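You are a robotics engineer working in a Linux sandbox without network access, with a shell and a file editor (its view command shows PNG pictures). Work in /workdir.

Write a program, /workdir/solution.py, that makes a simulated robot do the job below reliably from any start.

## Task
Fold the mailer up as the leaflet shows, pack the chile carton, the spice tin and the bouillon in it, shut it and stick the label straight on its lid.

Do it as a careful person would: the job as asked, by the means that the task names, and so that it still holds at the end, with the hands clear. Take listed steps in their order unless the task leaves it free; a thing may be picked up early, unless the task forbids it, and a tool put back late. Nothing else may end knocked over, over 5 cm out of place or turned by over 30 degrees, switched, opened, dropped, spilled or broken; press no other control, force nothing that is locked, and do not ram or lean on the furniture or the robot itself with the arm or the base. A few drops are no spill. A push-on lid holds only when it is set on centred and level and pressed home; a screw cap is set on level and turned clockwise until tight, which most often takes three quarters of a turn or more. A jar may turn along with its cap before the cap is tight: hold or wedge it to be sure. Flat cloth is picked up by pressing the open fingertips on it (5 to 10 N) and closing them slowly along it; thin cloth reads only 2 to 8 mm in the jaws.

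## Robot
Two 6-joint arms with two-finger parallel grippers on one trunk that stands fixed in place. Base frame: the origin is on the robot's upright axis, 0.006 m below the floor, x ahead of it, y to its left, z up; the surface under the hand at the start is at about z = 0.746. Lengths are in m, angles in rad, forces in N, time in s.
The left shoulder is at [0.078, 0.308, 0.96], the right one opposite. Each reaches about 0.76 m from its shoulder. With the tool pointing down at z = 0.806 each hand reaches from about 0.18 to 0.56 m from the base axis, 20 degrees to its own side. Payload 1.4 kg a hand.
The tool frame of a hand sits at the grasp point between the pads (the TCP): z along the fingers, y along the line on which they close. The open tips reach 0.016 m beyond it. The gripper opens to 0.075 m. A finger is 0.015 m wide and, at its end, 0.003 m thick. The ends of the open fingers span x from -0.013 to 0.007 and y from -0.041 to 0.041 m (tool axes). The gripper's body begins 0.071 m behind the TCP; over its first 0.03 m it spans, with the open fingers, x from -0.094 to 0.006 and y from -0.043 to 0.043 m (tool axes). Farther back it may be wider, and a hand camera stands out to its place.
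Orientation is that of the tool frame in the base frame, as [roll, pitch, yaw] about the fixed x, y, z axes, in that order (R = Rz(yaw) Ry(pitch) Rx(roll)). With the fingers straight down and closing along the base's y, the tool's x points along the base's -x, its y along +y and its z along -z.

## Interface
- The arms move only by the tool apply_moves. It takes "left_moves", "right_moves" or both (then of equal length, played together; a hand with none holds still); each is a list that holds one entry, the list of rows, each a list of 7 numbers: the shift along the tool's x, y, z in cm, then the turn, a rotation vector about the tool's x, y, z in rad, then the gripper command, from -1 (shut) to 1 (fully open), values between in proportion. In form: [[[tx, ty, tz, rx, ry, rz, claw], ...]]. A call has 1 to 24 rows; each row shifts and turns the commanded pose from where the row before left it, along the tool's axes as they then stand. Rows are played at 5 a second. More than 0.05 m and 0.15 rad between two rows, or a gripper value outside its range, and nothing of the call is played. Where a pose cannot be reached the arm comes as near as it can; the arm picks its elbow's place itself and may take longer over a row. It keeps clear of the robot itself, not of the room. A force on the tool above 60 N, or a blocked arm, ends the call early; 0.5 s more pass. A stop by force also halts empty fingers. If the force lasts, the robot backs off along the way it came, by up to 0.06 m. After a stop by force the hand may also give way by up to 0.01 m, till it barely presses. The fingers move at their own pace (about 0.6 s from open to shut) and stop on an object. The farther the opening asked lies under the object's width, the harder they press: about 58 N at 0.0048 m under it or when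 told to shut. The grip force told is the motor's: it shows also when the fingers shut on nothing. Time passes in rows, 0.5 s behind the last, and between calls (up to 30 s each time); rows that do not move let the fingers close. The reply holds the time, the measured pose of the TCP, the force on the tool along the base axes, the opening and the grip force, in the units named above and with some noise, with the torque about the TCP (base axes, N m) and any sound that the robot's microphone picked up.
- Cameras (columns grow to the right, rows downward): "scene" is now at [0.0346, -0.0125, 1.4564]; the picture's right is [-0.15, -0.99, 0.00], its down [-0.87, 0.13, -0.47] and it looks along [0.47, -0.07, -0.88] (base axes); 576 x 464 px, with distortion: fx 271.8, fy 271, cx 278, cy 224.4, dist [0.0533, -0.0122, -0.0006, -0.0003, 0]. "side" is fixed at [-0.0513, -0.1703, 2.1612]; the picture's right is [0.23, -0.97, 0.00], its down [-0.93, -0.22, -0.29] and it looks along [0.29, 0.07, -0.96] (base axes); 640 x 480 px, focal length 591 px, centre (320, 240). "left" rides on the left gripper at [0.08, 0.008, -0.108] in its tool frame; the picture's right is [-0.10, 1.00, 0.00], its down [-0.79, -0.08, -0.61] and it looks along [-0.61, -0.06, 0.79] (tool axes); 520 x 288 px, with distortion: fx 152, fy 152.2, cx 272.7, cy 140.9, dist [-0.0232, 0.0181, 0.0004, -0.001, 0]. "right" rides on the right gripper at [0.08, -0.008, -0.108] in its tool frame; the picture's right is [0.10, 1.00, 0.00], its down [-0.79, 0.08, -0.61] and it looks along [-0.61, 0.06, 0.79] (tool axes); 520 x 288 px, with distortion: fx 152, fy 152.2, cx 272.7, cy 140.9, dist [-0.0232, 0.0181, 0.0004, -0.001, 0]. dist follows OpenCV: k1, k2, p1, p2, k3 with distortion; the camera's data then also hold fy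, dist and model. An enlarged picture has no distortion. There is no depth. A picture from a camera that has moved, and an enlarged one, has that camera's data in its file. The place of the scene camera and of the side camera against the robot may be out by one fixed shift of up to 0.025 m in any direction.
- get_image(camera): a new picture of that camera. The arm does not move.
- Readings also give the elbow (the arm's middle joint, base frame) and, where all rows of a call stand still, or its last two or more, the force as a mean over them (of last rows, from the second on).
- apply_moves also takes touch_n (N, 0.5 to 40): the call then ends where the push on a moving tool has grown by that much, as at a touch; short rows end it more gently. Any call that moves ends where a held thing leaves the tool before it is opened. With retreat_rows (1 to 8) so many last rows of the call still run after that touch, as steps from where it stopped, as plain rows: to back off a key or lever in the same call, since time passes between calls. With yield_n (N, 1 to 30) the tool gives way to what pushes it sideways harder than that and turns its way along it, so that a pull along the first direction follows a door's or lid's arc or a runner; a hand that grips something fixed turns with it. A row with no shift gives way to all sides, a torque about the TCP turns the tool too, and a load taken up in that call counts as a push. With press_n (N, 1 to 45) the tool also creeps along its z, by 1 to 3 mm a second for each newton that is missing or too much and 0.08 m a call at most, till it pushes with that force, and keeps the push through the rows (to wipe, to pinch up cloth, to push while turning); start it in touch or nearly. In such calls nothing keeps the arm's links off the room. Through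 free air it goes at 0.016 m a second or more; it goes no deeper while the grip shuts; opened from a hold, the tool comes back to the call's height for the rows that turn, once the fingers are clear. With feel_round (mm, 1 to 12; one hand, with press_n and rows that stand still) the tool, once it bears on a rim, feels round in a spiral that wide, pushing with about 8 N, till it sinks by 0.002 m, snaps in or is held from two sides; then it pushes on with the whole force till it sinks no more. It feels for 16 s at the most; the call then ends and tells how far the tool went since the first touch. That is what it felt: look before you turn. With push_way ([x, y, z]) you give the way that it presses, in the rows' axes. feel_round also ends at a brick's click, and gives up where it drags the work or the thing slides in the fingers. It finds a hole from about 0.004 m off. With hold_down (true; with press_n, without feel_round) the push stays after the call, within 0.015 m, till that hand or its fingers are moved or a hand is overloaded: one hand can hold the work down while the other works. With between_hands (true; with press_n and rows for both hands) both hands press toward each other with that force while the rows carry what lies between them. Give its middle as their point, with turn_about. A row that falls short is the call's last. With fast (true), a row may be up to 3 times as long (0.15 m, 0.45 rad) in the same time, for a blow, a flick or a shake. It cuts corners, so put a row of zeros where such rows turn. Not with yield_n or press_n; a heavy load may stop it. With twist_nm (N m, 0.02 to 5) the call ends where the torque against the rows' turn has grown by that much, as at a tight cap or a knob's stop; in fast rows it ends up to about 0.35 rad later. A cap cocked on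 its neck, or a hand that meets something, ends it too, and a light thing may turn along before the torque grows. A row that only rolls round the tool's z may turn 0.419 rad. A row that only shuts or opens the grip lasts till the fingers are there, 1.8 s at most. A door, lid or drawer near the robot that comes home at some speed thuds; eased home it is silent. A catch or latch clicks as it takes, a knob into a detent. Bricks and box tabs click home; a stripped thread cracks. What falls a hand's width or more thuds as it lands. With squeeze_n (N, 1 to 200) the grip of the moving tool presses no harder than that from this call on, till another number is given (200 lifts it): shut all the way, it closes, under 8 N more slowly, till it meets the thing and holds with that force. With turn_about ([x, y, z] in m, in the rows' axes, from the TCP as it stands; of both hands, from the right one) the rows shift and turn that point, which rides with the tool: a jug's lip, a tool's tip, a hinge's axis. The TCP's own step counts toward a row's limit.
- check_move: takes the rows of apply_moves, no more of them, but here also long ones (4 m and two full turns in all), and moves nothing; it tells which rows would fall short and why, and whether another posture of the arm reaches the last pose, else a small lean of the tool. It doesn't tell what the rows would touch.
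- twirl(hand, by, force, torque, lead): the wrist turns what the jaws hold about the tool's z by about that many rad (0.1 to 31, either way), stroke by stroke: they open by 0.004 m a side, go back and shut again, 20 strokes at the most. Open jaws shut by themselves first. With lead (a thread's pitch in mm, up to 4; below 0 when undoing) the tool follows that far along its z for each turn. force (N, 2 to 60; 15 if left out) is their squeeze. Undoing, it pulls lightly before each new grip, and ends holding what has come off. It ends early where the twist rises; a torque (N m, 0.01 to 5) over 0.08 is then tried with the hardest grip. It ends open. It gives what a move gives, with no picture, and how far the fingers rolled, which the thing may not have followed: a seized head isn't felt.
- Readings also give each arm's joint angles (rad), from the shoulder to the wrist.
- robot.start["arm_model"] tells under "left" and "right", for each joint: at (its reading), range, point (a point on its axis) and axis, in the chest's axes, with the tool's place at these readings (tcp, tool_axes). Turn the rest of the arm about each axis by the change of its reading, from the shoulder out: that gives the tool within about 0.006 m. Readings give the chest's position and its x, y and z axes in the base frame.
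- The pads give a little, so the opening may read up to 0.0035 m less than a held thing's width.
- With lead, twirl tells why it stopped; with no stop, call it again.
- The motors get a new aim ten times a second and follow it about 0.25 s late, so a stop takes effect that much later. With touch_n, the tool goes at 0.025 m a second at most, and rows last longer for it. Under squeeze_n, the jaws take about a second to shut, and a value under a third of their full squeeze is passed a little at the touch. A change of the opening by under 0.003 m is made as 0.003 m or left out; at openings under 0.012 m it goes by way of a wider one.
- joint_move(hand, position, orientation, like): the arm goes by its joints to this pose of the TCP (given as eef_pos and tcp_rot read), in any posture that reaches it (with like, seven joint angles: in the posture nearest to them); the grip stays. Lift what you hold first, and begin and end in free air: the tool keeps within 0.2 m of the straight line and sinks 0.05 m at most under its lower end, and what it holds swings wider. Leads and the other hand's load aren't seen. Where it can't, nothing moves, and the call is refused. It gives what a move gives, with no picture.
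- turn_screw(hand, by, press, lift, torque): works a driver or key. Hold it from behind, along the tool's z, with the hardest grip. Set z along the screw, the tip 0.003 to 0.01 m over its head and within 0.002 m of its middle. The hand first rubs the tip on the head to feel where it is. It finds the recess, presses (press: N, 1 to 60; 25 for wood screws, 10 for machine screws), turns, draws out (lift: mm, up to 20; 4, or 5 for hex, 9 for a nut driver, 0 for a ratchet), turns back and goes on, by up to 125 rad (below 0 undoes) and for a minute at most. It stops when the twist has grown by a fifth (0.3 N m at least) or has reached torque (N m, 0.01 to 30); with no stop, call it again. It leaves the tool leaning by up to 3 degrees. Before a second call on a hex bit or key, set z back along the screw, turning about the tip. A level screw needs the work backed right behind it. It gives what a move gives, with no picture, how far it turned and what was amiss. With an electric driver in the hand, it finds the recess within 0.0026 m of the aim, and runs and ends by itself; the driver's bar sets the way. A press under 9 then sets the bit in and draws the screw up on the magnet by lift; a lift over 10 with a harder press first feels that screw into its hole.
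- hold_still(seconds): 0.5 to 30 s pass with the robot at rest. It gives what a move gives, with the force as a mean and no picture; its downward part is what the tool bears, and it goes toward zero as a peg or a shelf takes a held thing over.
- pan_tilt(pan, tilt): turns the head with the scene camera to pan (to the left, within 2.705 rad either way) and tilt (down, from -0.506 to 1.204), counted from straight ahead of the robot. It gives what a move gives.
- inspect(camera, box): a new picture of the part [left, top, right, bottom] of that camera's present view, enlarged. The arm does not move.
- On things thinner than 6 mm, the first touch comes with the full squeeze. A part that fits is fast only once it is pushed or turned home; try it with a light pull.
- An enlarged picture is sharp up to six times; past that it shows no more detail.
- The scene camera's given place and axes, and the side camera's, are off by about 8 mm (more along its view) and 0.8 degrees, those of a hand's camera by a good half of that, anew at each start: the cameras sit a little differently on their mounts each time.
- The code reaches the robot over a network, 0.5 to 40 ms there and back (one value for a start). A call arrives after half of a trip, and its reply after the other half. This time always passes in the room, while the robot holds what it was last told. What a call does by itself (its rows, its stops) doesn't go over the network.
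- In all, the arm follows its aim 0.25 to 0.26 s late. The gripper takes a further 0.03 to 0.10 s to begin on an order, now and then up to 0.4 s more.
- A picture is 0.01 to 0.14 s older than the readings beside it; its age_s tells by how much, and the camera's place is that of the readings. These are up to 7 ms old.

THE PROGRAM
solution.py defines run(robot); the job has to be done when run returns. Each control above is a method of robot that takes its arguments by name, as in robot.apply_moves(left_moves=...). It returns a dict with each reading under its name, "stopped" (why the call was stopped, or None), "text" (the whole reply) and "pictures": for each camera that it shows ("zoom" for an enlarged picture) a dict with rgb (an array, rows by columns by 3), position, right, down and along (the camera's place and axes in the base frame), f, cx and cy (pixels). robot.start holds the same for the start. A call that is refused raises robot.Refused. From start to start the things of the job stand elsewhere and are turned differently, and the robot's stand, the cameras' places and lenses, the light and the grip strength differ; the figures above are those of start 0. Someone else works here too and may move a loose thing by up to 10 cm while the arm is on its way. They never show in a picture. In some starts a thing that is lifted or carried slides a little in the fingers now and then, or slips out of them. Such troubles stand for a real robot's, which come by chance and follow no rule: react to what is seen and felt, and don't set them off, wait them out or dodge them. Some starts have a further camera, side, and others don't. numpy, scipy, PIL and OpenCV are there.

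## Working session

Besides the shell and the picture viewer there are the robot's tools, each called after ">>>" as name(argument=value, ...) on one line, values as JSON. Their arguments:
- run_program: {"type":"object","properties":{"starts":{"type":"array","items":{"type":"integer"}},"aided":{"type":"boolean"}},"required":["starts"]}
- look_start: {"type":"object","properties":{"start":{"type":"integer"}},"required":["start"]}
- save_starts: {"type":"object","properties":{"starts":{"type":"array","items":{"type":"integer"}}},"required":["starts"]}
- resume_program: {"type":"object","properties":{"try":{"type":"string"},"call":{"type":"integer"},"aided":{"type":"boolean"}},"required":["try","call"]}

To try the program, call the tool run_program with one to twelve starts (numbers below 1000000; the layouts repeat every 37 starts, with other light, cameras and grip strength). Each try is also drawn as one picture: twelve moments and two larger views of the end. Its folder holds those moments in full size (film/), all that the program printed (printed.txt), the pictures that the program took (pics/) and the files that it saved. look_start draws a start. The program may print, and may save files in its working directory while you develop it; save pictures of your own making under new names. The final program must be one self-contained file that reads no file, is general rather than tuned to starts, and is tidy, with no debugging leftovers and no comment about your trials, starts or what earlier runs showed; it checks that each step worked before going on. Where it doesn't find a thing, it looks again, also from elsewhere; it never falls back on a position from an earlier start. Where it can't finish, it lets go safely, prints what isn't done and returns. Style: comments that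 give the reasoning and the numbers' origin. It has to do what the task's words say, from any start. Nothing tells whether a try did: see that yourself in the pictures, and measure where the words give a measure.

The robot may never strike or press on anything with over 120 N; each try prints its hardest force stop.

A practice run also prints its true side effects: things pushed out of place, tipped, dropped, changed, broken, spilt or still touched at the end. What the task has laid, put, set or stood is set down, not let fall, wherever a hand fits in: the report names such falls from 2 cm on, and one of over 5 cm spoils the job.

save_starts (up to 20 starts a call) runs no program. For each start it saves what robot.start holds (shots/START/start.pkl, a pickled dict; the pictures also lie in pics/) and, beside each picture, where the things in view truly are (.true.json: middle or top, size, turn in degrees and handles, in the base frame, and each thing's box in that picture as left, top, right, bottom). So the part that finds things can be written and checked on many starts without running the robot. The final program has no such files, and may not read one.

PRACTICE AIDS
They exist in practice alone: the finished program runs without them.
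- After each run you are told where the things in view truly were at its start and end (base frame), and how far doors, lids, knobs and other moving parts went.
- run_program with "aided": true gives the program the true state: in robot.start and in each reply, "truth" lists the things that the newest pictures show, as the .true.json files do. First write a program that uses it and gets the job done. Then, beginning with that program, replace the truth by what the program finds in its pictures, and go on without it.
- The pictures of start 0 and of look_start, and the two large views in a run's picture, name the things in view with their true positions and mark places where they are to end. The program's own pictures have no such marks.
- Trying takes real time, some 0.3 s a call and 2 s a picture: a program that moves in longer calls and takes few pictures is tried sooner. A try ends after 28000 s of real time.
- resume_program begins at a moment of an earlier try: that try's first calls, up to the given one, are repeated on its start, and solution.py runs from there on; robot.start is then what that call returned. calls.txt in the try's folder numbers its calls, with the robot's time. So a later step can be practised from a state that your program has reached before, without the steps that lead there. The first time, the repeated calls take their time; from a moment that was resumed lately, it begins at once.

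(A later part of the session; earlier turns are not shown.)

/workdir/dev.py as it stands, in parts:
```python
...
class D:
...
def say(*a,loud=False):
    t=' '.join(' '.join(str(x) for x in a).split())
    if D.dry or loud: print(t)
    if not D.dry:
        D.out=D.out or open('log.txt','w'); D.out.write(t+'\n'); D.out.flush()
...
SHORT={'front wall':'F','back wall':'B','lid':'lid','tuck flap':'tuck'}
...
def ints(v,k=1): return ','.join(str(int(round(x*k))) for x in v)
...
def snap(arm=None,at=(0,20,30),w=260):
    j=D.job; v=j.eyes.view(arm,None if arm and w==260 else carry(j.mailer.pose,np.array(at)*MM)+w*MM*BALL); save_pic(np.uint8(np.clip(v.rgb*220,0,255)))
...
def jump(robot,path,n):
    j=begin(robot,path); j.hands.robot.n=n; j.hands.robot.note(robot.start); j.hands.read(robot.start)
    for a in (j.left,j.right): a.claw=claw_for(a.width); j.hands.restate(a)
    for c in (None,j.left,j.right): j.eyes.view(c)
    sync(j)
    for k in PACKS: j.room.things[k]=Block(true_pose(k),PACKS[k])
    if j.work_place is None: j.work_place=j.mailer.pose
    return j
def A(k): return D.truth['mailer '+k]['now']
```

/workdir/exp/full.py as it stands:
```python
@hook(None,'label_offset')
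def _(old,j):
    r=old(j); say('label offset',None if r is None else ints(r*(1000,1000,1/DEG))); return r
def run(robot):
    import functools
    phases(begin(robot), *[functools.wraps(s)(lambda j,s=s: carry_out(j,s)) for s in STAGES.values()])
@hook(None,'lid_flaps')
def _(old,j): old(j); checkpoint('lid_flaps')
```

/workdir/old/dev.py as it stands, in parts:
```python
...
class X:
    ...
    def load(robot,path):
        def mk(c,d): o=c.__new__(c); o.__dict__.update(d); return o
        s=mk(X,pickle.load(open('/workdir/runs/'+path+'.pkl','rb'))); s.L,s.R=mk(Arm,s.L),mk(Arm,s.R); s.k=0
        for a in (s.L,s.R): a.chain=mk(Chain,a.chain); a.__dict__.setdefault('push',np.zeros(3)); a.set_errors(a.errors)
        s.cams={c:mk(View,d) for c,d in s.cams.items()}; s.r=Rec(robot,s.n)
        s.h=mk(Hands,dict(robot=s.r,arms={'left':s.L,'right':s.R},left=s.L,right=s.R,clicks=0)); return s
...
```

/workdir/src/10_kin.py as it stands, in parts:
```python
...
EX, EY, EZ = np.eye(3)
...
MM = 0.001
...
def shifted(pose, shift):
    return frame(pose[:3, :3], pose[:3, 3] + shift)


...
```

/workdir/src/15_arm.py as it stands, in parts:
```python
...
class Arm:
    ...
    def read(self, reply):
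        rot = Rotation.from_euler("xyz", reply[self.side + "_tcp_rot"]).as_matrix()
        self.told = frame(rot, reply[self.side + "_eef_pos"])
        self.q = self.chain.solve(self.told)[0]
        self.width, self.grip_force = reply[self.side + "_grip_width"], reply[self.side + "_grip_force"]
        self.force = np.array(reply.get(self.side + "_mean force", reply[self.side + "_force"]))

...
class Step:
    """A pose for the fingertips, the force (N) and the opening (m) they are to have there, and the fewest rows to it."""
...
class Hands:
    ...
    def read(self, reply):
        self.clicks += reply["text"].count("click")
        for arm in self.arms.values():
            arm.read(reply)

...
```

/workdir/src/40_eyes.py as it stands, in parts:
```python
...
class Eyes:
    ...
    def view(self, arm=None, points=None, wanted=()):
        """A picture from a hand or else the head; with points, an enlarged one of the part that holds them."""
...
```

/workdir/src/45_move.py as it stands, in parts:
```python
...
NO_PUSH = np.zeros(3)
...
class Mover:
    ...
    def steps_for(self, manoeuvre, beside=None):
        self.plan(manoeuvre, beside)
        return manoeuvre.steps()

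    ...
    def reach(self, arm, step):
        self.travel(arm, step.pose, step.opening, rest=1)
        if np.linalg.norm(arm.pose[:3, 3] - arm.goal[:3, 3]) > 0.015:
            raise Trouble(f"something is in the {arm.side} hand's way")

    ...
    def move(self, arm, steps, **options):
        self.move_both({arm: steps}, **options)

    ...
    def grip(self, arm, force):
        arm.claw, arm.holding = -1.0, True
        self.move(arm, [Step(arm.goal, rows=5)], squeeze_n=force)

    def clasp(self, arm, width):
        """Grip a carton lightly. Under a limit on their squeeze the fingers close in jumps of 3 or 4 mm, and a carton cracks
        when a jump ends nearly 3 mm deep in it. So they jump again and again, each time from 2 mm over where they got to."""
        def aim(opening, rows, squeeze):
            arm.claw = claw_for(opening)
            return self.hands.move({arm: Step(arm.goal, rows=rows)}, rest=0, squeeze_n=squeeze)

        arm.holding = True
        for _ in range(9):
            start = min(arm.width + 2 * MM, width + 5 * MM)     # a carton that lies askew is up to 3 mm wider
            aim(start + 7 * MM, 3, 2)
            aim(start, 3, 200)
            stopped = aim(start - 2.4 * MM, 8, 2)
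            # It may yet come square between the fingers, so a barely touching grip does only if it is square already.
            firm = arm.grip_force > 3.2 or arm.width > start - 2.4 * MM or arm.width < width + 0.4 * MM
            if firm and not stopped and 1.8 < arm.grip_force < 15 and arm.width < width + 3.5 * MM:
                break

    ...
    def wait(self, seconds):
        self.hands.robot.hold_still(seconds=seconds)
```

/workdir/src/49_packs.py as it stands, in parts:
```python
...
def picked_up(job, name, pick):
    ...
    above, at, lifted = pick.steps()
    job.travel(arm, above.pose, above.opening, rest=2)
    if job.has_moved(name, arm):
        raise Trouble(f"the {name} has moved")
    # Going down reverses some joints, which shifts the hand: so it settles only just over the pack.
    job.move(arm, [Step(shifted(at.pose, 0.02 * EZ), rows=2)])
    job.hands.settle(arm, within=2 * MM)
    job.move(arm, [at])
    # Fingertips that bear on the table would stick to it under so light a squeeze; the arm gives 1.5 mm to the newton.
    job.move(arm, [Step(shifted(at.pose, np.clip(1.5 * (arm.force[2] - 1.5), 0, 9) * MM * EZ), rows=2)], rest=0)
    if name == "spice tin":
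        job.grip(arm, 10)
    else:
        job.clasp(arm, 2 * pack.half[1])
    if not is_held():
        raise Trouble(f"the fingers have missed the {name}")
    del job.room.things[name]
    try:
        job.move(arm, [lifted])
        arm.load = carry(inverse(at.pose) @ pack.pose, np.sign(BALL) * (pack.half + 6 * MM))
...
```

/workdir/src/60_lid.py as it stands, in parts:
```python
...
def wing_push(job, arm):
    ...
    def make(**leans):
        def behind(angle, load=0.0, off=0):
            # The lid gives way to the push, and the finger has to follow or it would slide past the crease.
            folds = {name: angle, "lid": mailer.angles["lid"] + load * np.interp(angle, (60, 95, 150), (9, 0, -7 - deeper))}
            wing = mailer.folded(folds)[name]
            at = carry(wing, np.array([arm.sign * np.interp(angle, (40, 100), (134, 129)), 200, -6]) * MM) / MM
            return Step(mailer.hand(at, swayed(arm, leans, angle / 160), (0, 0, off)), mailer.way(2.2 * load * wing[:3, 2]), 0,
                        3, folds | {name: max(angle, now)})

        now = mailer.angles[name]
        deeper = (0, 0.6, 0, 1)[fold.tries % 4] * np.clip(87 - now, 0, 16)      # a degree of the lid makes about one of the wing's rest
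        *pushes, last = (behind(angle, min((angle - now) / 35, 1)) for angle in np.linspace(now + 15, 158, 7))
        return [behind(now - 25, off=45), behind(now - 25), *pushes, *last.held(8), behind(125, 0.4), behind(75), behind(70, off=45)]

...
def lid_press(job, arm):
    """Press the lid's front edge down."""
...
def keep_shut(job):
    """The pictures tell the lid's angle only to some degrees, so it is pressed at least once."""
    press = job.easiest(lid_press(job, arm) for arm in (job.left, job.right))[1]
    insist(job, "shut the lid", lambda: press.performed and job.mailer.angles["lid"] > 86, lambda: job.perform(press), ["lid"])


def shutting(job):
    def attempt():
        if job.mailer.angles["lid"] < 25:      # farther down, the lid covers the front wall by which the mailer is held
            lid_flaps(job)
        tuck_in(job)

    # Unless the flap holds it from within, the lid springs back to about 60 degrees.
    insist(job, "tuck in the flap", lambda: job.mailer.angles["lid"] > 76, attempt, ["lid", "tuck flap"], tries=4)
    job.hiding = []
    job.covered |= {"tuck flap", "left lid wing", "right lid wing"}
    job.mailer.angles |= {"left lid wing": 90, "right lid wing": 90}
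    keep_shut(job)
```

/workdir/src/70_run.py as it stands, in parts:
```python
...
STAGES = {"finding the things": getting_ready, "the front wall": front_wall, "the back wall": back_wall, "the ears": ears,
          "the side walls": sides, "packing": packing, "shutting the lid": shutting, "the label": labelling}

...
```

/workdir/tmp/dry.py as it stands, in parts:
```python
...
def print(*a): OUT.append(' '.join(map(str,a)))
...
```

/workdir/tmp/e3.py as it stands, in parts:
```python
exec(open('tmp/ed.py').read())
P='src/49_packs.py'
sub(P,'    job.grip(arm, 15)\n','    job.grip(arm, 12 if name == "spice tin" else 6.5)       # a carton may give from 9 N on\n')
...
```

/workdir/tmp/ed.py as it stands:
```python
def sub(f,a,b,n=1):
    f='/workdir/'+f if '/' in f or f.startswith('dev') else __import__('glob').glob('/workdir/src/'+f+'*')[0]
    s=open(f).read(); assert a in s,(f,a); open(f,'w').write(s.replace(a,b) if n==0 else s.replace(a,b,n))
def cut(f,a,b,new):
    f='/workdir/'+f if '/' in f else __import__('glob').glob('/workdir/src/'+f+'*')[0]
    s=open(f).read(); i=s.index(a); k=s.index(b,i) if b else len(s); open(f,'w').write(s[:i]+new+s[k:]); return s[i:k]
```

```bash
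cd /workdir && ls runs/103_start70/look9*; python3 - <<'E'
import pickle,cv2,numpy as np
for n in (921,969):
    try: d,m,c,u,t=pickle.load(open(f'runs/103_start70/look{n}.pkl','rb'))
    except Exception as e: print(e); continue
    print(n,{k:round(v,1) for k,v in t['angles'].items() if 'lid' in k or 'tuck' in k or 'back wall' in k or 'front wall' in k})
    if n==921:
        ims=[cv2.imdecode(v['rgb'],1)[...,::-1] for v in d]; print([i.shape for i in ims])
        ims=[cv2.resize(i,(int(i.shape[1]*400/i.shape[0]),400)) for i in ims]
        cv2.imwrite('tmp/a.png',np.hstack(ims))
E
sed -n '/^PANELS/,/^}/p' src/25_blank.py | head -50; sed -n 1,40p src/25_blank.py
```

```text
runs/103_start70/look921.pkl
runs/103_start70/look929.pkl
runs/103_start70/look937.pkl
runs/103_start70/look945.pkl
runs/103_start70/look953.pkl
runs/103_start70/look961.pkl
runs/103_start70/look969.pkl
921 {'front wall': 89.2, 'back wall': 91.1, 'lid': 80.6, 'tuck flap': 97.4, 'left lid wing': 89.3, 'right lid wing': 93.9}
[(461, 576, 3), (289, 520, 3), (289, 520, 3)]
969 {'front wall': 89.4, 'back wall': 91.0, 'lid': 82.2, 'tuck flap': 96.3, 'left lid wing': 89.3, 'right lid wing': 93.9}
# ------------------------------------------------------------ the flat blank

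# The mailer's frame: origin in the middle of its floor, x to the right, y toward the lid, z up. The card is 3 mm
# thick. This is the right half of its outline (mm), measured in enlarged pictures.
CARD = 3 * MM
OUTLINE = np.array([
    (10.5, -129.4), (100, -129.4), (100, -127.4), (138, -124.8), (162.5, -111.8), (162.5, -73), (159, -70.5),
    (166, -68), (166, -63.7), (234.7, -60.5), (234.7, 60.5), (166, 63.7), (166, 68), (159, 70.5), (162.5, 73),
    (162.5, 111.8), (138, 124.8), (100, 127.4), (92, 129.5), (92, 133.7), (104, 136), (115.7, 143.2), (131, 161.3),
    (146, 187), (146, 234.4), (92, 253), (92, 259), (87, 259), (87, 296), (85.4, 304), (80.7, 310.7), (74, 315.3),
    (66, 316.9), (0, 316.9)]) * MM


def outline_points():
    """Points every 4 mm on the long edges of the blank's upper face, with their outward normals."""
    points, normals = [], []
    for a, b in zip(OUTLINE, OUTLINE[1:]):
        length = np.linalg.norm(b - a)
        if length < 11 * MM:
            continue
        dx, dy = (b - a) / length
        for x, y in a + np.outer(np.arange(4 * MM, length - 3 * MM, 4 * MM), (dx, dy)):
            if x > 0.23 and 0.018 < abs(y) < 0.052:     # the locking tabs stand out here
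                continue
            points += [(x, y, CARD / 2), (-x, y, CARD / 2)]
            normals += [(dy, -dx, 0), (-dy, -dx, 0)]
    return np.array(points), np.array(normals)


EDGE_POINTS, EDGE_NORMALS = outline_points()


def card_edges(view, points, normals, reach):
    """Seek the step from teal card to pale table across each outline point, within `reach` pixels.

    Gives which were found, their pixels and the search directions."""
    pixels = view.project(points)
    along = view.project(points + np.cross(normals, EZ) * MM) - pixels
    across = along[:, ::-1] * (-1, 1) / (np.linalg.norm(along, axis=1, keepdims=True) + 1e-12)
    across *= np.sign(np.sum((view.project(points + normals * MM) - pixels) * across, axis=1, keepdims=True))
```

View /workdir/tmp/a.png

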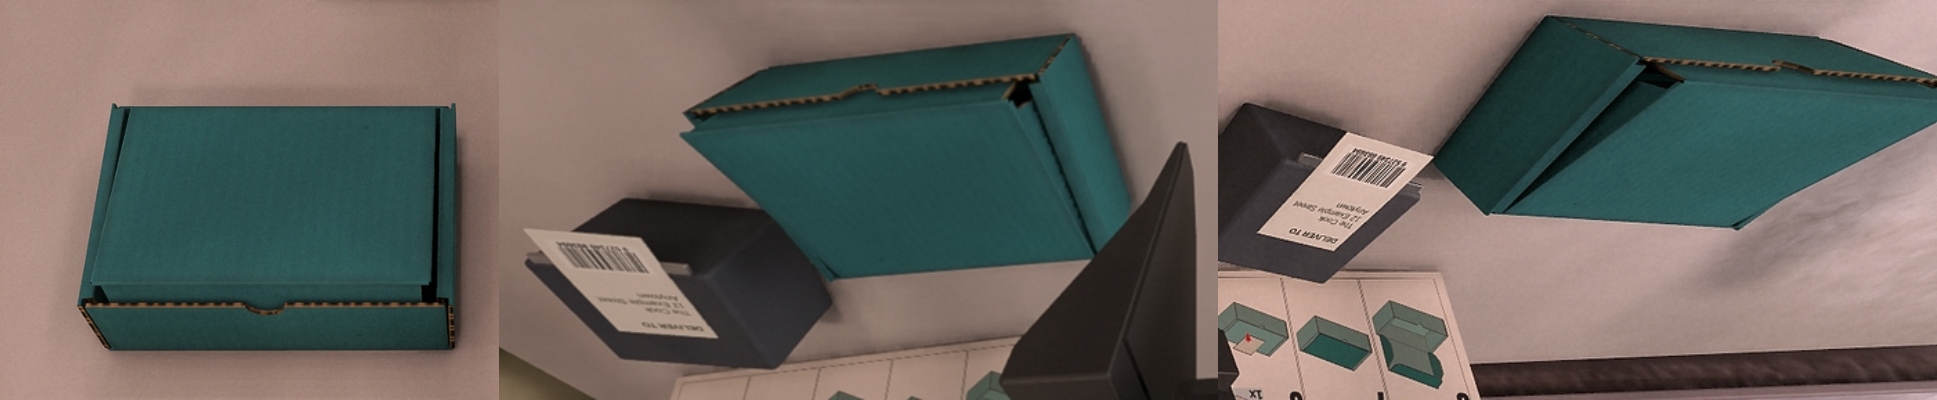

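```bash
cd /workdir && for d in runs/103_start* runs/096_start7[1246789]; do echo -n "${d#runs/} "; awk '/== lid_flaps/{f=1} /== shutting/{f=0} f' $d/log.txt | grep -o " -\?[lr]-\?[0-9]*,-6[0-9],6[0-9] e[^ ]* f[^ ]*\| lid[89][0-9]\( tuck[0-9]*\)\?\| tuck12[0-9]\| [RL]w[0-9]*" | tr -d '\n' | cut -c1-260; echo; done
```

```text
103_start65  tuck122 r10,-64,63 e2,16,5 f3,-1,15 lid85 tuck97 r10,-64,63 e2,15,5 f3,-1,15 r10,-64,63 e1,17,6 f3,-1,9 Lw92 lid91 tuck89

103_start70  tuck120 Rw94 tuck125 tuck128 lid80 tuck98 l-10,-64,63 e-2,2,5 f-2,-1,14 lid88 tuck91 l-10,-64,63 e-2,2,5 f-2,-1,15 l-10,-64,63 e-1,2,5 f-2,-2,9 lid81 tuck97 lid81

103_start73  lid84 tuck95 l-10,-64,63 e-12,1,-2 f-4,-5,18 lid92 tuck88 l-10,-64,63 e-12,1,-2 f-4,-4,18 l-10,-64,63 e-11,1,0 f-5,-5,11 Lw90 Rw94

103_start75  tuck121 lid84 tuck95 l-10,-64,63 e-11,3,-1 f-4,-3,16 lid91 tuck89 l-10,-64,63 e-11,3,-1 f-4,-3,16 l-10,-64,63 e-9,3,0 f-4,-3,9 Lw90

103_start80  lid84 tuck95 l-10,-64,63 e-9,-1,-1 f-4,-4,17 lid92 tuck88 l-10,-64,63 e-9,-1,-1 f-4,-5,17 l-10,-64,63 e-7,0,1 f-3,-3,10 Lw90 Rw89

103_start81  tuck123 tuck126 tuck123 r10,-64,63 e7,9,-2 f3,-1,13 lid91 tuck89 r10,-64,63 e7,9,-2 f2,-1,13 r10,-64,63 e5,10,0 f2,-1,7

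103_start82  lid84 tuck95 l-10,-64,63 e-8,-3,-1 f-4,-4,15 lid91 tuck88 l-10,-64,63 e-8,-3,-1 f-3,-4,15 l-10,-64,63 e-5,-1,1 f-3,-2,7 Lw92

103_start83  tuck125 tuck122 tuck126 tuck123 lid80 tuck98 l-10,-64,63 e-5,-1,3 f-2,0,13 lid89 tuck91 l-10,-64,63 e-5,-1,3 f-2,0,13 l-10,-64,63 e-4,1,4 f-4,-1,9 Lw90 Rw92

103_start84  lid82 tuck97 l-10,-64,63 e-4,6,5 f-4,-1,16 lid88 tuck92 l-10,-64,63 e-4,6,5 f-3,-1,16 l-10,-64,63 e-2,6,6 f-4,-1,11 lid91 tuck88

103_start85  tuck122 r10,-64,63 e3,20,12 f4,-6,18 lid81 tuck113 r10,-64,63 e3,21,12 f3,-6,17 r10,-64,63 e1,25,14 f4,-6,13 lid80 tuck98 lid83 lid87 tuck98 lid84 tuck95 lid81 r5,-64,61 e3,7,0 f2,-2,11 lid91 tuck89 r5,-64,61 e3,7,0 f1,-2,11 r5,-64,61 e3,7,1 f1,-2,8 Lw90 Rw89

103_start86  tuck122 lid83 tuck96 r10,-64,63 e7,4,-1 f3,-2,15 lid91 tuck89 r10,-64,63 e7,4,-1 f2,-2,15 r10,-64,63 e6,5,1 f3,-2,7 Rw89

103_start87  tuck125 tuck122 r10,-64,63 e6,7,-2 f1,-1,12 lid91 tuck89 r10,-64,63 e6,7,-2 f2,-1,12 r10,-64,63 e5,9,0 f2,0,7

096_start71  lid85 tuck94 r10,-64,63 e11,-3,-2 f5,-3,17 lid91 tuck88 r10,-64,63 e11,-2,-2 f4,-4,17 r10,-64,63 e7,0,-1 f3,-2,8 Lw92

096_start72  tuck123 lid81 tuck98 r10,-64,63 e8,5,-2 f2,-2,13 lid91 tuck89 r10,-64,63 e8,5,-2 f2,-2,13 r10,-64,63 e6,6,-1 f3,-2,7 Lw90

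096_start74  tuck122 tuck127 lid88 tuck92 r11,-64,63 e4,5,-1 f1,-2,12 lid91 tuck89 r11,-64,63 e4,5,-1 f2,-2,12 r11,-64,63 e2,5,0 f2,-3,6 Lw91 Rw91

096_start76  tuck120 lid84 tuck95 l-10,-64,63 e-6,-5,2 f-4,-1,18 lid89 tuck91 l-10,-64,63 e-6,-5,2 f-3,0,18 l-10,-64,63 e-5,-4,3 f-4,-2,13 Lw89

096_start77  lid85 tuck94 r10,-64,63 e11,-8,-1 f3,-4,16 lid91 tuck88 r10,-64,63 e11,-8,-1 f3,-3,15 r10,-64,63 e8,-5,1 f3,-3,7

096_start78  tuck120 lid83 tuck96 l-10,-64,63 e-6,0,-2 f-3,-3,15 lid91 tuck89 l-10,-64,63 e-6,0,-2 f-3,-3,14 l-10,-64,63 e-5,2,0 f-4,-3,8 Lw91

096_start79  tuck120 tuck124 tuck126 lid80 tuck98 l-10,-64,63 e-9,5,-2 f-3,-2,14 lid91 tuck89 l-10,-64,63 e-9,5,-2 f-3,-2,14 l-10,-64,63 e-7,5,0 f-3,-2,7
```

```bash
cd /workdir && python3 - <<'E'
exec(open('tmp/ed.py').read())
s=open('src/49_packs.py').read()
a=s.index("    # Fingertips that bear on the table would stick"); b=s.index('    if name == "spice tin":\n        job.grip(arm, 10)')
s=s[:a]+'''    for _ in range(8):      # fingertips that bear on the table would stick to it under so light a squeeze
        if arm.force[2] < 2:
            break
        job.move(arm, [Step(shifted(arm.goal, 0.6 * MM * EZ))], rest=0)
'''+s[b:]
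open('src/49_packs.py','w').write(s)
sub('45',"""            if firm and not stopped and 1.8 < arm.grip_force < 15 and arm.width < width + 3.5 * MM:
""","""            if arm.width < width - 1.5 * MM or firm and not stopped and 1.8 < arm.grip_force < 15 and arm.width < width + 3.5 * MM:
""")
E
cat > exp/e104.py <<'E'
def st(tag):
    t=D.truth; say(tag,*[f"{SHORT[k]}{A(k):.1f}@{t['mailer '+k]['n']}" for k in ('lid','tuck flap','left lid wing','right lid wing','front wall','back wall')],loud=True)
def run(robot):
    j=jump(robot,'103_start70/lid_flaps',921); st('start')
    for force,secs in ((11,2),(25,3),(25,60)):
        press=lid_press(j,j.left); S=j.steps_for(press); arm=j.left
        j.reach(arm,S[0]); j.move(arm,S[1:3]); st('down')
        j.move(arm,[Step(S[2].pose,-force*EZ,rows=4)]); st(f'pressed {force} f{ints(arm.force)} e{ints((arm.pose-arm.goal)[:3,3],1000)}')
        for k in range(0,secs,30): j.wait(min(30,secs))
        j.move(arm,[Step(S[2].pose,NO_PUSH,rows=4)]); st('eased')
        j.move(arm,S[-1:]); st('off'); j.wait(5); j.eyes.view(None); st('later')
    snap()
E
./mk exp/e104.py
```

```text
(no output)
```

>>> resume_program(try="103_start70", call=921, aided=true)

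```text
start 70: the program ran to its end; ended at 1747 s after 31 calls; force stops 0; side effects: none; picture: runs/104_start70/film.png
truly, at the start (base frame, m): mailer middle [0.257, 0.107, 0.747], turned -87.0 degrees; chile carton middle [0.297, 0.569, 0.754], turned -107.0 degrees; mailer inside top [0.261, 0.107, 0.748], turned -87.0 degrees; spice tin middle [0.222, 0.402, 0.754], turned -85.0 degrees; bouillon middle [0.3, -0.209, 0.753], turned 1.0 degrees; label middle [0.448, -0.101, 0.821], turned -102.0 degrees; mailer left inner wall middle [0.247, 0.311, 0.747], turned to 0.0 degrees (shut 90.0, open 0.0); mailer left wall top middle [0.249, 0.277, 0.747], turned to 0.0 degrees (shut 90.0, open 0.0); mailer left outer wall middle [0.25, 0.242, 0.747], turned to 0.0 degrees (shut 90.0, open 0.0); mailer left back ear middle [0.347, 0.241, 0.747], turned to 0.0 degrees (shut 90.0, open 0.0); mailer left front ear middle [0.154, 0.232, 0.747], turned to -0.0 degrees (shut 90.0, open 0.0); mailer left lid wing middle [0.447, 0.232, 0.747], turned to 0.0 degrees (shut 90.0, open 0.0); mailer right inner wall middle [0.267, -0.097, 0.747], turned to 0.0 degrees (shut 90.0, open 0.0); label feeder middle [0.481, -0.108, 0.783], turned -102.0 degrees; mailer back wall middle [0.355, 0.112, 0.747], turned to -0.0 degrees (shut 90.0, open 0.0); mailer right wall top middle [0.265, -0.063, 0.747], turned to 0.0 degrees (shut 90.0, open 0.0)
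truly, at the end (base frame, m): mailer middle [0.394, 0.134, 0.747], turned -89.0 degrees; chile carton middle [0.399, 0.188, 0.757], turned -178.0 degrees; mailer inside top [0.398, 0.134, 0.748], turned -89.0 degrees; spice tin middle [0.4, 0.138, 0.757], turned -179.0 degrees; bouillon middle [0.404, 0.079, 0.756], turned 0.0 degrees; label middle [0.448, -0.101, 0.821], turned -102.0 degrees; mailer lid middle [0.395, 0.134, 0.818], turned to 82.3 degrees (shut 90.0, open 0.0); mailer tuck flap middle [0.331, 0.132, 0.797], turned to 96.3 degrees (shut 90.0, open 0.0); mailer front wall middle [0.327, 0.132, 0.778], turned to 89.3 degrees (shut 90.0, open 0.0); mailer left wall top middle [0.392, 0.234, 0.811], turned to 81.0 degrees (shut 90.0, open 0.0); mailer left lid wing middle [0.389, 0.226, 0.794], turned to 89.3 degrees (shut 90.0, open 0.0); mailer right wall top middle [0.396, 0.033, 0.811], turned to 80.4 degrees (shut 90.0, open 0.0); mailer right lid wing middle [0.392, 0.043, 0.794], turned to 93.9 degrees (shut 90.0, open 0.0); mailer left front ear middle [0.355, 0.233, 0.778], turned to 89.6 degrees (shut 90.0, open 0.0); mailer left inner wall middle [0.392, 0.23, 0.78], turned to 98.2 degrees (shut 90.0, open 0.0); mailer right front ear middle [0.359, 0.033, 0.778], turned to 89.6 degrees (shut 90.0, open 0.0)
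truly, parts that move: mailer left inner wall turns from 90 (shut) to 0 (open) degrees: 0 at the start, -1.7 to 108.7 on the way, 98.2 at the end; mailer left wall top turns from 90 (shut) to 0 (open) degrees: 0 at the start, 0 to 98.4 on the way, 81 at the end; mailer left outer wall turns from 90 (shut) to 0 (open) degrees: 0 at the start, -0.1 to 90.9 on the way, 89.6 at the end; mailer left back ear turns from 90 (shut) to 0 (open) degrees: 0 at the start, -13.3 to 155.4 on the way, 89.6 at the end; mailer left front ear turns from 90 (shut) to 0 (open) degrees: -0 at the start, -13.3 to 169 on the way, 89.6 at the end; mailer left lid wing turns from 90 (shut) to 0 (open) degrees: 0 at the start, 0 to 154.1 on the way, 89.3 at the end; mailer right inner wall turns from 90 (shut) to 0 (open) degrees: 0 at the start, 0 to 110 on the way, 98.8 at the end; mailer back wall turns from 90 (shut) to 0 (open) degrees: -0 at the start, -0 to 97.5 on the way, 91.1 at the end
start lid80.6@926 tuck97.4@926 Lw89.3@926 Rw96.5@862 F89.2@926 B91.1@926
down lid90.9@928 tuck88.7@928 Lw89.3@928 Rw93.9@928 F89.3@928 B91.1@926
pressed 11 f2,1,16 e-5,6,-4 lid90.9@929 tuck88.7@929 Lw89.3@929 Rw93.9@929 F89.3@929 B91.1@926
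eased lid90.9@931 tuck88.7@931 Lw89.3@931 Rw93.9@931 F89.3@931 B91.1@926
off lid81.6@932 tuck96.7@932 Lw89.3@932 Rw93.9@932 F89.3@932 B91.1@926
later lid81.6@934 tuck96.7@934 Lw89.3@934 Rw93.9@934 F89.3@934 B91.1@926
down lid91.0@936 tuck88.6@936 Lw89.3@936 Rw93.9@936 F89.3@936 B91.1@926
pressed 25 f0,1,27 e-7,7,-6 lid91.0@937 tuck88.6@937 Lw89.3@937 Rw93.9@937 F89.3@937 B91.1@926
eased lid91.0@939 tuck88.6@939 Lw89.3@939 Rw93.9@939 F89.3@939 B91.1@926
off lid81.4@940 tuck96.8@940 Lw89.3@940 Rw93.9@940 F89.3@940 B91.1@926
later lid81.4@942 tuck96.8@942 Lw89.3@942 Rw93.9@942 F89.3@942 B91.1@926
down lid91.0@944 tuck88.6@944 Lw89.3@944 Rw93.9@944 F89.3@944 B91.1@926
pressed 25 f1,1,27 e-9,7,-6 lid91.0@945 tuck88.6@945 Lw89.3@945 Rw93.9@945 F89.3@945 B91.1@926
eased lid91.0@948 tuck88.6@948 Lw89.3@948 Rw93.9@948 F89.3@948 B91.1@926
off lid82.3@949 tuck96.3@949 Lw89.3@949 Rw93.9@949 F89.3@949 B91.1@926
later lid82.3@951 tuck96.3@951 Lw89.3@951 Rw93.9@951 F89.3@951 B91.1@926
```

```bash
cd /workdir; cat src/65_label.py; sed -n '/^def insist/,/^def /p' src/47_job.py
```

```text
# ----------------------------------------------------------------- the label

LABEL_PLACE = (20, 1)       # its middle on the lid (mm), from the leaflet's view from above
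LID_TOP = 65


def lid_frame(mailer):
    """The mailer's frame as the shut lid has it: the back wall may lean a little."""
    return mailer.pose @ mailer.folded()["lid"] @ inverse(mailer.folded({"back wall": 90, "lid": 90})["lid"])


def label_transfer(job, arm, camera):
    """Take the label by its overhang, peel it off, set its far edge on the lid, and swing the rest down about that.
    The hand comes from the label's front, or slanting from a side; `camera` tells on which side its camera is."""
    label = job.room.things["label feeder"].pose @ LABEL_ON_FEEDER

    def make(slant, bend, low, aside=0):
        def taking(share, opening, under=0, back=0):
            """Near the robot the hand cannot come level: then the lower finger bends the overhang up to meet the other.
            That finger may be some mm `under` the label's edge, and drawn `back`."""
            run, rise = polar(36, share * bend)
            edge = frame(turn(EX, -bend * DEG), np.array([0, -14 - run, rise]) * MM)
            return Step(label @ edge @ frame(pos=(0, -back * MM, opening / 2 - under * MM)) @ grip, None, opening, 3)

        def laying(pitch, chord, up=0):
            run, rise = polar(86, chord)
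            tip = np.array([LABEL_PLACE[0] + aside, LABEL_PLACE[1] + 54 - run, LID_TOP + rise + up]) * MM
            return Step(lid @ frame(turn(EX, -pitch * DEG), tip) @ frame(pos=-0.013 * EY) @ grip, rows=4)

        lid = lid_frame(job.mailer)
        grip = frame(turn(EZ, slant * DEG) @ pointing(EY, camera * EX), np.array([slant / 6, 13 - abs(slant) / 18, 0]) * MM)
        opened = laying(low, 7).pose @ inverse(grip) @ frame(pos=0.008 * EZ) @ grip
        under = np.interp(bend, (50, 75), (9, 6))
        return [taking(0, 0.056, under, 28), taking(0, 0.056, under, bend / 12), taking(0.5, 0.045), taking(0.9, 0.025), taking(1, 0),
                Step(shifted(taking(1, 0).pose, 0.11 * EZ), rows=12),
                laying(62, 70, 25), laying(62, 70), laying((62 + low) / 2, 50), laying(low, 28), laying(low, 7),
                Step(opened, opening=0.018, rows=3), Step(shifted(opened, job.mailer.way((0, -0.045, 0.01))), rows=5)]

    return Manoeuvre(arm, make, {"label feeder": 0, "lid": 10}, slant=(0, *sorted((-25 * camera, 80 * camera))), bend=(20, 10, 75), low=(32, 28, 62))


def label_pin(job, arm):
    """Hold the laid label down, or it would come off with the finger that its glue has touched."""
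    def make(x, out, back, spin):
        above, on = (Mailer(lid_frame(job.mailer)).hand((LABEL_PLACE[0] + arm.sign * x, LABEL_PLACE[1] + 36, LID_TOP + z),
                                                        leaning(arm, out, back, spin)) for z in (25, 1))
        return [Step(above, opening=0), Step(on, rows=4), Step(on, -9 * EZ, rows=3)]

    return Manoeuvre(arm, make, {"lid": 30}, x=(10, 0, 25), out=(40, 10, 65), back=(0, -20, 20), spin=(40, -60, 130))


def label_dabbing(job, arm):
    """Press the label on all along with both fingertips."""
    def make(back):
        steps = []
        for y in np.linspace(43, -43, 7):
            above, on = (Mailer(lid_frame(job.mailer)).hand((LABEL_PLACE[0], LABEL_PLACE[1] + y, LID_TOP + z), leaning(arm, 0, back)) for z in (9, 0))
            steps += [Step(above, rows=2), Step(on, rows=2), *Step(on, -10 * EZ, rows=3).held(0.8), Step(above, NO_PUSH, rows=3)]
        return [Step(shifted(steps[0].pose, 0.03 * EZ), opening=0.036), *steps]

    return Manoeuvre(arm, make, {"lid": 30}, back=(3, 0, 20))


def turn_box(job, pose):
    """Turn the shut box to a pose, between fingers at two opposite corners."""
    mailer, paths = job.mailer, {}
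    for arm in (job.left, job.right):
        end = -arm.sign * np.sign(place_of(inverse(mailer.pose) @ pose)[2])
        above, near, on = job.steps_for(stop_finger(job, arm, end, arm.sign * 65))
        job.reach(arm, above)
        turned = [blend(mailer.pose, pose, share) @ inverse(mailer.pose) for share in np.linspace(0, 1, 6)]
        paths[arm] = [near, *(Step(change @ on.pose, rows=3) for change in turned), Step(turned[-1] @ near.pose, rows=3)]
    job.look_if_still()
    job.move_both(paths)
    mailer.pose = pose


def plan_transfer(job):
    """The easiest transfer. If the wrist cannot roll far enough between feeder and lid, the box is first turned to suit."""
    things, feeder, pose, plans = job.room.things, job.room.things["label feeder"], job.mailer.pose, []
    things["label feeder"] = Block(feeder.pose, FEEDER_SIZE)        # for this plan the label is no obstacle
    for angle in (0, 18, -18, 32):
        if all(plan[0] > 5 + abs(angle) / 6 for plan in plans):
            job.mailer.pose = pose @ on_table(0, 0, angle * DEG)
            strain, transfer = job.easiest(label_transfer(job, arm, camera) for arm in (job.right, job.left) for camera in (1, -1))
            plans.append((strain + abs(angle) / 6, angle, job.mailer.pose, transfer))
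    things["label feeder"], job.mailer.pose = feeder, pose
    _, angle, pose, transfer = min(plans, key=lambda plan: plan[0])
    if angle:
        turn_box(job, pose)
        job.withdraw(job.left, job.right)
        job.look()
    return transfer


def shove_feeder(job, side):
    """Push one front corner of the feeder back by 20 mm, with the shut fingers beside the label."""
    def pushing(arm):
        def make(out, back, spin):
            return [Step(feeder.pose @ frame(leaning(arm, out, back, spin), np.array([50 * side, -y, z]) * MM), opening=0, rows=3)
                    for y, z in ((72, 80), (72, 24), (66, 24))]

        return Manoeuvre(arm, make, {"label feeder": 8}, out=(0, -40, 40), back=(0, -30, 30), spin=(0, -120, 120))

    feeder = job.room.things["label feeder"]
    manoeuvre, shift = job.easiest(pushing(arm) for arm in (job.left, job.right))[1], 0.025 * feeder.pose[:3, 1]
    arm, (above, near, on) = manoeuvre.arm, manoeuvre.steps()
    job.reach(arm, above)
    job.move(arm, [near, on], rest=0)
    push_along(job, arm, [Step(shifted(on.pose, share * shift), 2 * unit(shift), rows=2) for share in np.linspace(0.25, 1, 4)])
    feeder.pose = shifted(feeder.pose, shift / 2)
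    job.move(arm, [Step(shifted(step.pose, shift), NO_PUSH, rows=3) for step in (near, above)])


def free_the_label(job):
    """The hand needs room between the robot and one front corner of the label. If there is too little, nudge the feeder."""
    def gaps():
        job.find("label feeder")
        return PLATE.distance(carry(job.room.things["label feeder"].label().pose, grid_mm((-60, 60), (-50,))))

    insist(job, "push the feeder back", lambda: gaps().max() > 0.07, lambda: shove_feeder(job, (-1, 1)[gaps().argmax()]), tries=5)


def take_label(job):
    job.park(job.left, job.right)
    transfer = plan_transfer(job)
    arm, steps = transfer.arm, transfer.steps()
    job.travel(arm, steps[0].pose, steps[0].opening, rest=2)
    job.hands.settle(arm)
    if job.has_moved("label feeder", arm):
        raise Trouble("the feeder has moved")
    job.move(arm, steps[1:2])
    job.move(arm, steps[2:4])
    job.move(arm, steps[4:5], rest=5, squeeze_n=20)
    # The hand has not quite the label's middle, and its joints' friction will keep it some 3 mm outward over the lid.
    transfer.settings["aside"] = (arm.pose - arm.goal)[:3, 3] @ job.room.things["label feeder"].pose[:3, 0] / MM - 3 * arm.sign
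    job.move(arm, steps[5:6])
    return transfer


def lay_label(job, transfer):
    arm, other = transfer.arm, job.other(transfer.arm)
    job.reach(arm, transfer.steps()[6])
    if job.recheck("label feeder"):
        print("The label has stayed on the feeder.")
        return
    job.look()
    steps = transfer.steps()
    job.move(arm, steps[6:7])
    job.hands.settle(arm)
    job.move(arm, steps[7:11])
    above, *pinning = job.steps_for(label_pin(job, other), steps[10:])
    job.reach(other, above)
    job.steadying = other
    job.move(other, pinning)
    job.move(arm, steps[11:12])
    job.move(arm, steps[12:])
    job.park(arm)


def label_offset(job):
    """How far (m, m, rad) the label on the lid is from its place; None if there is none."""
    place = lid_frame(job.mailer) @ frame(pos=np.array([*LABEL_PLACE, LID_TOP]) * MM)
    lid = carry(lid_frame(job.mailer), grid_mm((-88, 88), (-60, 63), (LID_TOP,)))
    view = job.eyes.view(points=around(lid, 0.02))
    view.open *= view.paint([(lid, 1)])
    match, label = fit_shape(view, 1 - view.coloured("mailer"), place, LABEL_CORNERS)
    return place_of(inverse(place) @ label) if match > 0.7 else None


def labelling(job):
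    def attempt():
        nonlocal transfer
        if not transfer:        # after trouble on the way, the label is still in the hand
            free_the_label(job)
            transfer = take_label(job)
        lay_label(job, transfer)
        transfer = None

    transfer = None
    job.hiding.append(grid_mm((-60, 75), (-58, 58), (LID_TOP,)))
    insist(job, "lay the label on the lid", lambda: label_offset(job) is not None, attempt, tries=5)
    dabbing = job.easiest(label_dabbing(job, arm) for arm in (job.left, job.right))[1]
    insist(job, "press the label on", lambda: dabbing.performed, lambda: job.perform(dabbing), ["lid"])
    keep_shut(job)
    offset = label_offset(job)
    if offset is None or np.linalg.norm(offset[:2]) > 0.015 or abs(offset[2]) > 8 * DEG:
        raise Trouble("the label does not sit straight in its place")


def insist(job, what, done, act, creases=(), tries=3):
    """Do a step, and again as long as the pictures do not show it done. `creases` are those that it may move."""
    for _ in range(tries):
        if done():
            return
        try:
            act()
        except Trouble as trouble:
            print(f"While trying to {what}: {trouble}.")
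        job.withdraw(job.left, job.right)
        job.look({name: job.mailer.angles[name] for name in creases})
    if not done():
        raise Trouble(f"could not {what}")


def survey(job):
```

```bash
cd /workdir && python3 - <<'E'
exec(open('tmp/ed.py').read())
sub('60',"(0, 0.6, 0, 1)[fold.tries % 4]","(0, 0.3, 0.8)[fold.tries % 3]")
sub('60','''"right lid wing": 90}
    keep_shut(job)
''','''"right lid wing": 90}
    with suppress(Trouble):     # a lid that stays a little ajar can still take the label, and is pressed again at the end
        keep_shut(job)
''')
sub('65',"    keep_shut(job)\n","")
sub('70','''"the side walls": sides, "packing": packing, "shutting the lid": shutting, "the label": labelling}''','''"the side walls": sides, "packing": packing, "shutting the lid": shutting, "the label": labelling,
          "pressing the lid home": keep_shut}''')
E
./mk exp/full.py
```

```text
(no output)
```

>>> run_program(starts=[88,89,90,91,92,93,94,95,96,97,98,99], aided=true)

```text
start 88: the program ran to its end; ended at 1568 s after 814 calls; force stops 0; side effects: none; picture: runs/105_start88/film.png
truly, at the start (base frame, m): mailer middle [0.27, -0.07, 0.746], turned -66.0 degrees; chile carton middle [0.349, 0.179, 0.753], turned -92.0 degrees; mailer inside top [0.274, -0.069, 0.747], turned -66.0 degrees; spice tin middle [0.288, 0.306, 0.753], turned -123.0 degrees; bouillon middle [0.218, -0.36, 0.752], turned 101.0 degrees; label middle [0.276, -0.51, 0.819], turned -77.0 degrees; mailer left outer wall middle [0.215, 0.053, 0.746], turned to 0.0 degrees (shut 90.0, open 0.0); mailer left back ear middle [0.306, 0.088, 0.746], turned to 0.0 degrees (shut 90.0, open 0.0); mailer right front ear middle [0.235, -0.228, 0.746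], turned to -0.0 degrees (shut 90.0, open 0.0); mailer left wall top middle [0.201, 0.085, 0.746], turned to 0.0 degrees (shut 90.0, open 0.0); mailer right inner wall middle [0.353, -0.257, 0.746], turned to 0.0 degrees (shut 90.0, open 0.0); mailer right wall top middle [0.339, -0.226, 0.746], turned to 0.0 degrees (shut 90.0, open 0.0); mailer right outer wall middle [0.325, -0.194, 0.746], turned to 0.0 degrees (shut 90.0, open 0.0); mailer left inner wall middle [0.187, 0.116, 0.746], turned to 0.0 degrees (shut 90.0, open 0.0); mailer back wall middle [0.36, -0.03, 0.746], turned to -0.0 degrees (shut 90.0, open 0.0); mailer left front ear middle [0.129, 0.009, 0.746], turned to -0.0 degrees (shut 90.0, open 0.0)
truly, at the end (base frame, m): mailer middle [0.389, 0.009, 0.746], turned -79.0 degrees; chile carton middle [0.383, 0.061, 0.756], turned -169.0 degrees; mailer inside top [0.393, 0.009, 0.747], turned -79.0 degrees; spice tin middle [0.402, 0.014, 0.756], turned -169.0 degrees; bouillon middle [0.409, -0.045, 0.755], turned -170.0 degrees; label middle [0.397, -0.015, 0.808], turned -79.0 degrees; label feeder middle [0.308, -0.502, 0.782], turned -77.0 degrees; mailer left wall top middle [0.37, 0.107, 0.809], turned to 82.4 degrees (shut 90.0, open 0.0); mailer left outer wall middle [0.37, 0.11, 0.777], turned to 89.6 degrees (shut 90.0, open 0.0); mailer left front ear middle [0.334, 0.1, 0.776], turned to 89.6 degrees (shut 90.0, open 0.0); mailer left inner wall middle [0.371, 0.103, 0.778], turned to 96.9 degrees (shut 90.0, open 0.0); mailer right wall top middle [0.408, -0.09, 0.809], turned to 79.6 degrees (shut 90.0, open 0.0); mailer left lid wing middle [0.372, 0.098, 0.783], turned to 91.8 degrees (shut 90.0, open 0.0); instruction leaflet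 middle [0.574, -0.492, 0.877], turned -111.0 degrees; mailer left back ear middle [0.406, 0.114, 0.775], turned to 89.6 degrees (shut 90.0, open 0.0); mailer right outer wall middle [0.409, -0.093, 0.777], turned to 89.7 degrees (shut 90.0, open 0.0)
truly, parts that move: mailer left outer wall turns from 90 (shut) to 0 (open) degrees: 0 at the start, -0.1 to 90.4 on the way, 89.6 at the end; mailer left back ear turns from 90 (shut) to 0 (open) degrees: 0 at the start, -25.7 to 154.9 on the way, 89.6 at the end; mailer right front ear turns from 90 (shut) to 0 (open) degrees: -0 at the start, -23.1 to 164.8 on the way, 89.6 at the end; mailer left wall top turns from 90 (shut) to 0 (open) degrees: 0 at the start, 0 to 98.5 on the way, 82.4 at the end; mailer right inner wall turns from 90 (shut) to 0 (open) degrees: 0 at the start, 0 to 111.6 on the way, 99.6 at the end; mailer right wall top turns from 90 (shut) to 0 (open) degrees: 0 at the start, 0 to 98 on the way, 79.6 at the end; mailer right outer wall turns from 90 (shut) to 0 (open) degrees: 0 at the start, -0.1 to 90.5 on the way, 89.7 at the end; mailer left inner wall turns from 90 (shut) to 0 (open) degrees: 0 at the start, 0 to 111.5 on the way, 96.9 at the end

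start 89: the program ran to its end; ended at 1458 s after 745 calls; force stops 0; side effects: none; picture: runs/105_start89/film.png
truly, at the start (base frame, m): mailer middle [0.47, -0.027, 0.74], turned -25.0 degrees; chile carton middle [0.476, 0.396, 0.747], turned -113.0 degrees; mailer inside top [0.472, -0.024, 0.741], turned -25.0 degrees; spice tin middle [0.34, 0.439, 0.747], turned 120.0 degrees; bouillon middle [0.352, -0.271, 0.746], turned -3.0 degrees; label middle [0.455, -0.409, 0.813], turned -74.0 degrees; mailer left front ear middle [0.311, -0.059, 0.74], turned to -0.0 degrees (shut 90.0, open 0.0); mailer left back ear middle [0.394, 0.116, 0.74], turned to 0.0 degrees (shut 90.0, open 0.0); mailer left lid wing middle [0.449, 0.199, 0.74], turned to 0.0 degrees (shut 90.0, open 0.0); mailer front wall middle [0.428, -0.116, 0.74], turned to 0.0 degrees (shut 90.0, open 0.0); mailer left inner wall middle [0.285, 0.06, 0.74], turned to 0.0 degrees (shut 90.0, open 0.0); mailer left wall top middle [0.316, 0.045, 0.74], turned to 0.0 degrees (shut 90.0, open 0.0); mailer left outer wall middle [0.348, 0.03, 0.74], turned to 0.0 degrees (shut 90.0, open 0.0); mailer lid middle [0.553, 0.149, 0.74], turned to 0.0 degrees (shut 90.0, open 0.0); mailer back wall middle [0.512, 0.062, 0.74], turned to -0.0 degrees (shut 90.0, open 0.0); mailer right front ear middle [0.546, -0.17, 0.74], turned to -0.0 degrees (shut 90.0, open 0.0)
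truly, at the end (base frame, m): mailer middle [0.397, -0.004, 0.74], turned -92.0 degrees; chile carton middle [0.405, 0.043, 0.75], turned 176.0 degrees; mailer inside top [0.401, -0.004, 0.741], turned -92.0 degrees; spice tin middle [0.405, -0.008, 0.75], turned -4.0 degrees; bouillon middle [0.404, -0.06, 0.749], turned -3.0 degrees; label middle [0.401, -0.025, 0.802], turned -93.0 degrees; label feeder middle [0.487, -0.4, 0.776], turned -74.0 degrees; mailer left wall top middle [0.401, 0.096, 0.803], turned to 81.1 degrees (shut 90.0, open 0.0); mailer left front ear middle [0.365, 0.098, 0.77], turned to 89.6 degrees (shut 90.0, open 0.0); mailer right wall top middle [0.393, -0.104, 0.803], turned to 79.6 degrees (shut 90.0, open 0.0); mailer left outer wall middle [0.402, 0.099, 0.771], turned to 89.6 degrees (shut 90.0, open 0.0); mailer left inner wall middle [0.401, 0.092, 0.773], turned to 98.2 degrees (shut 90.0, open 0.0); mailer left lid wing middle [0.401, 0.088, 0.777], turned to 90.8 degrees (shut 90.0, open 0.0); mailer right front ear middle [0.356, -0.103, 0.77], turned to 89.6 degrees (shut 90.0, open 0.0); mailer right outer wall middle [0.393, -0.107, 0.771], turned to 89.7 degrees (shut 90.0, open 0.0); mailer left back ear middle [0.437, 0.094, 0.769], turned to 89.6 degrees (shut 90.0, open 0.0)
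truly, parts that move: mailer left front ear turns from 90 (shut) to 0 (open) degrees: -0 at the start, -21.2 to 164.3 on the way, 89.6 at the end; mailer left back ear turns from 90 (shut) to 0 (open) degrees: 0 at the start, -23 to 155.2 on the way, 89.6 at the end; mailer left lid wing turns from 90 (shut) to 0 (open) degrees: 0 at the start, 0 to 153.4 on the way, 90.8 at the end; mailer front wall turns from 90 (shut) to 0 (open) degrees: 0 at the start, 0 to 144 on the way, 89.3 at the end; mailer left inner wall turns from 90 (shut) to 0 (open) degrees: 0 at the start, 0 to 110.2 on the way, 98.2 at the end; mailer left wall top turns from 90 (shut) to 0 (open) degrees: 0 at the start, 0 to 98.1 on the way, 81.1 at the end; mailer left outer wall turns from 90 (shut) to 0 (open) degrees: 0 at the start, -0.2 to 90.4 on the way, 89.6 at the end; mailer lid turns from 90 (shut) to 0 (open) degrees: 0 at the start, -11.8 to 91 on the way, 91 at the end

start 90: the program ran to its end; ended at 1441 s after 738 calls; force stops 0; side effects: none; picture: runs/105_start90/film.png
truly, at the start (base frame, m): mailer middle [0.371, 0.105, 0.735], turned -95.0 degrees; chile carton middle [0.434, 0.419, 0.743], turned -131.0 degrees; mailer inside top [0.375, 0.104, 0.737], turned -95.0 degrees; spice tin middle [0.624, 0.307, 0.742], turned 166.0 degrees; bouillon middle [0.426, -0.318, 0.742], turned 159.0 degrees; label middle [0.574, -0.254, 0.809], turned -108.0 degrees; mailer left outer wall middle [0.382, 0.239, 0.735], turned to 0.0 degrees (shut 90.0, open 0.0); mailer left front ear middle [0.285, 0.242, 0.735], turned to -0.0 degrees (shut 90.0, open 0.0); mailer left wall top middle [0.385, 0.274, 0.735], turned to 0.0 degrees (shut 90.0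, open 0.0); mailer front wall middle [0.273, 0.113, 0.735], turned to 0.0 degrees (shut 90.0, open 0.0); mailer left inner wall middle [0.388, 0.308, 0.735], turned to 0.0 degrees (shut 90.0, open 0.0); mailer left back ear middle [0.478, 0.226, 0.735], turned to 0.0 degrees (shut 90.0, open 0.0); mailer back wall middle [0.469, 0.097, 0.735], turned to -0.0 degrees (shut 90.0, open 0.0); mailer right outer wall middle [0.359, -0.03, 0.735], turned to 0.0 degrees (shut 90.0, open 0.0); mailer right front ear middle [0.263, -0.016, 0.735], turned to -0.0 degrees (shut 90.0, open 0.0); mailer left lid wing middle [0.576, 0.203, 0.735], turned to 0.0 degrees (shut 90.0, open 0.0)
truly, at the end (base frame, m): mailer middle [0.401, 0.035, 0.735], turned -87.0 degrees; chile carton middle [0.401, 0.091, 0.746], turned -177.0 degrees; mailer inside top [0.405, 0.036, 0.737], turned -87.0 degrees; spice tin middle [0.413, 0.04, 0.745], turned 179.0 degrees; bouillon middle [0.413, -0.019, 0.745], turned -177.0 degrees; label middle [0.404, 0.016, 0.798], turned -88.0 degrees; mailer left wall top middle [0.396, 0.135, 0.799], turned to 82.1 degrees (shut 90.0, open 0.0); mailer left front ear middle [0.359, 0.133, 0.766], turned to 89.6 degrees (shut 90.0, open 0.0); mailer left outer wall middle [0.395, 0.139, 0.767], turned to 89.6 degrees (shut 90.0, open 0.0); mailer left inner wall middle [0.396, 0.132, 0.768], turned to 97.2 degrees (shut 90.0, open 0.0); mailer left lid wing middle [0.396, 0.128, 0.772], turned to 89.1 degrees (shut 90.0, open 0.0); mailer left back ear middle [0.431, 0.137, 0.765], turned to 89.6 degrees (shut 90.0, open 0.0); mailer right wall top middle [0.406, -0.065, 0.799], turned to 80.5 degrees (shut 90.0, open 0.0); mailer right front ear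 middle [0.369, -0.067, 0.766], turned to 89.6 degrees (shut 90.0, open 0.0); mailer right outer wall middle [0.406, -0.068, 0.767], turned to 89.6 degrees (shut 90.0, open 0.0); mailer right inner wall middle [0.406, -0.061, 0.768], turned to 98.7 degrees (shut 90.0, open 0.0)
truly, parts that move: mailer left outer wall turns from 90 (shut) to 0 (open) degrees: 0 at the start, -0.3 to 90.4 on the way, 89.6 at the end; mailer left front ear turns from 90 (shut) to 0 (open) degrees: -0 at the start, -17.4 to 165.1 on the way, 89.6 at the end; mailer left wall top turns from 90 (shut) to 0 (open) degrees: 0 at the start, 0 to 98.9 on the way, 82.1 at the end; mailer front wall turns from 90 (shut) to 0 (open) degrees: 0 at the start, 0 to 142.6 on the way, 89.3 at the end; mailer left inner wall turns from 90 (shut) to 0 (open) degrees: 0 at the start, 0 to 109.5 on the way, 97.2 at the end; mailer left back ear turns from 90 (shut) to 0 (open) degrees: 0 at the start, -6.9 to 151.9 on the way, 89.6 at the end; mailer back wall turns from 90 (shut) to 0 (open) degrees: -0 at the start, -0 to 139.4 on the way, 91.1 at the end; mailer right outer wall turns from 90 (shut) to 0 (open) degrees: 0 at the start, -0.1 to 90.4 on the way, 89.6 at the end

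start 91: the program ran to its end; ended at 1549 s after 852 calls; force stops 0; side effects: kit chiles broken; kit cubes broken; kit box flap is still touched; picture: runs/105_start91/film.png
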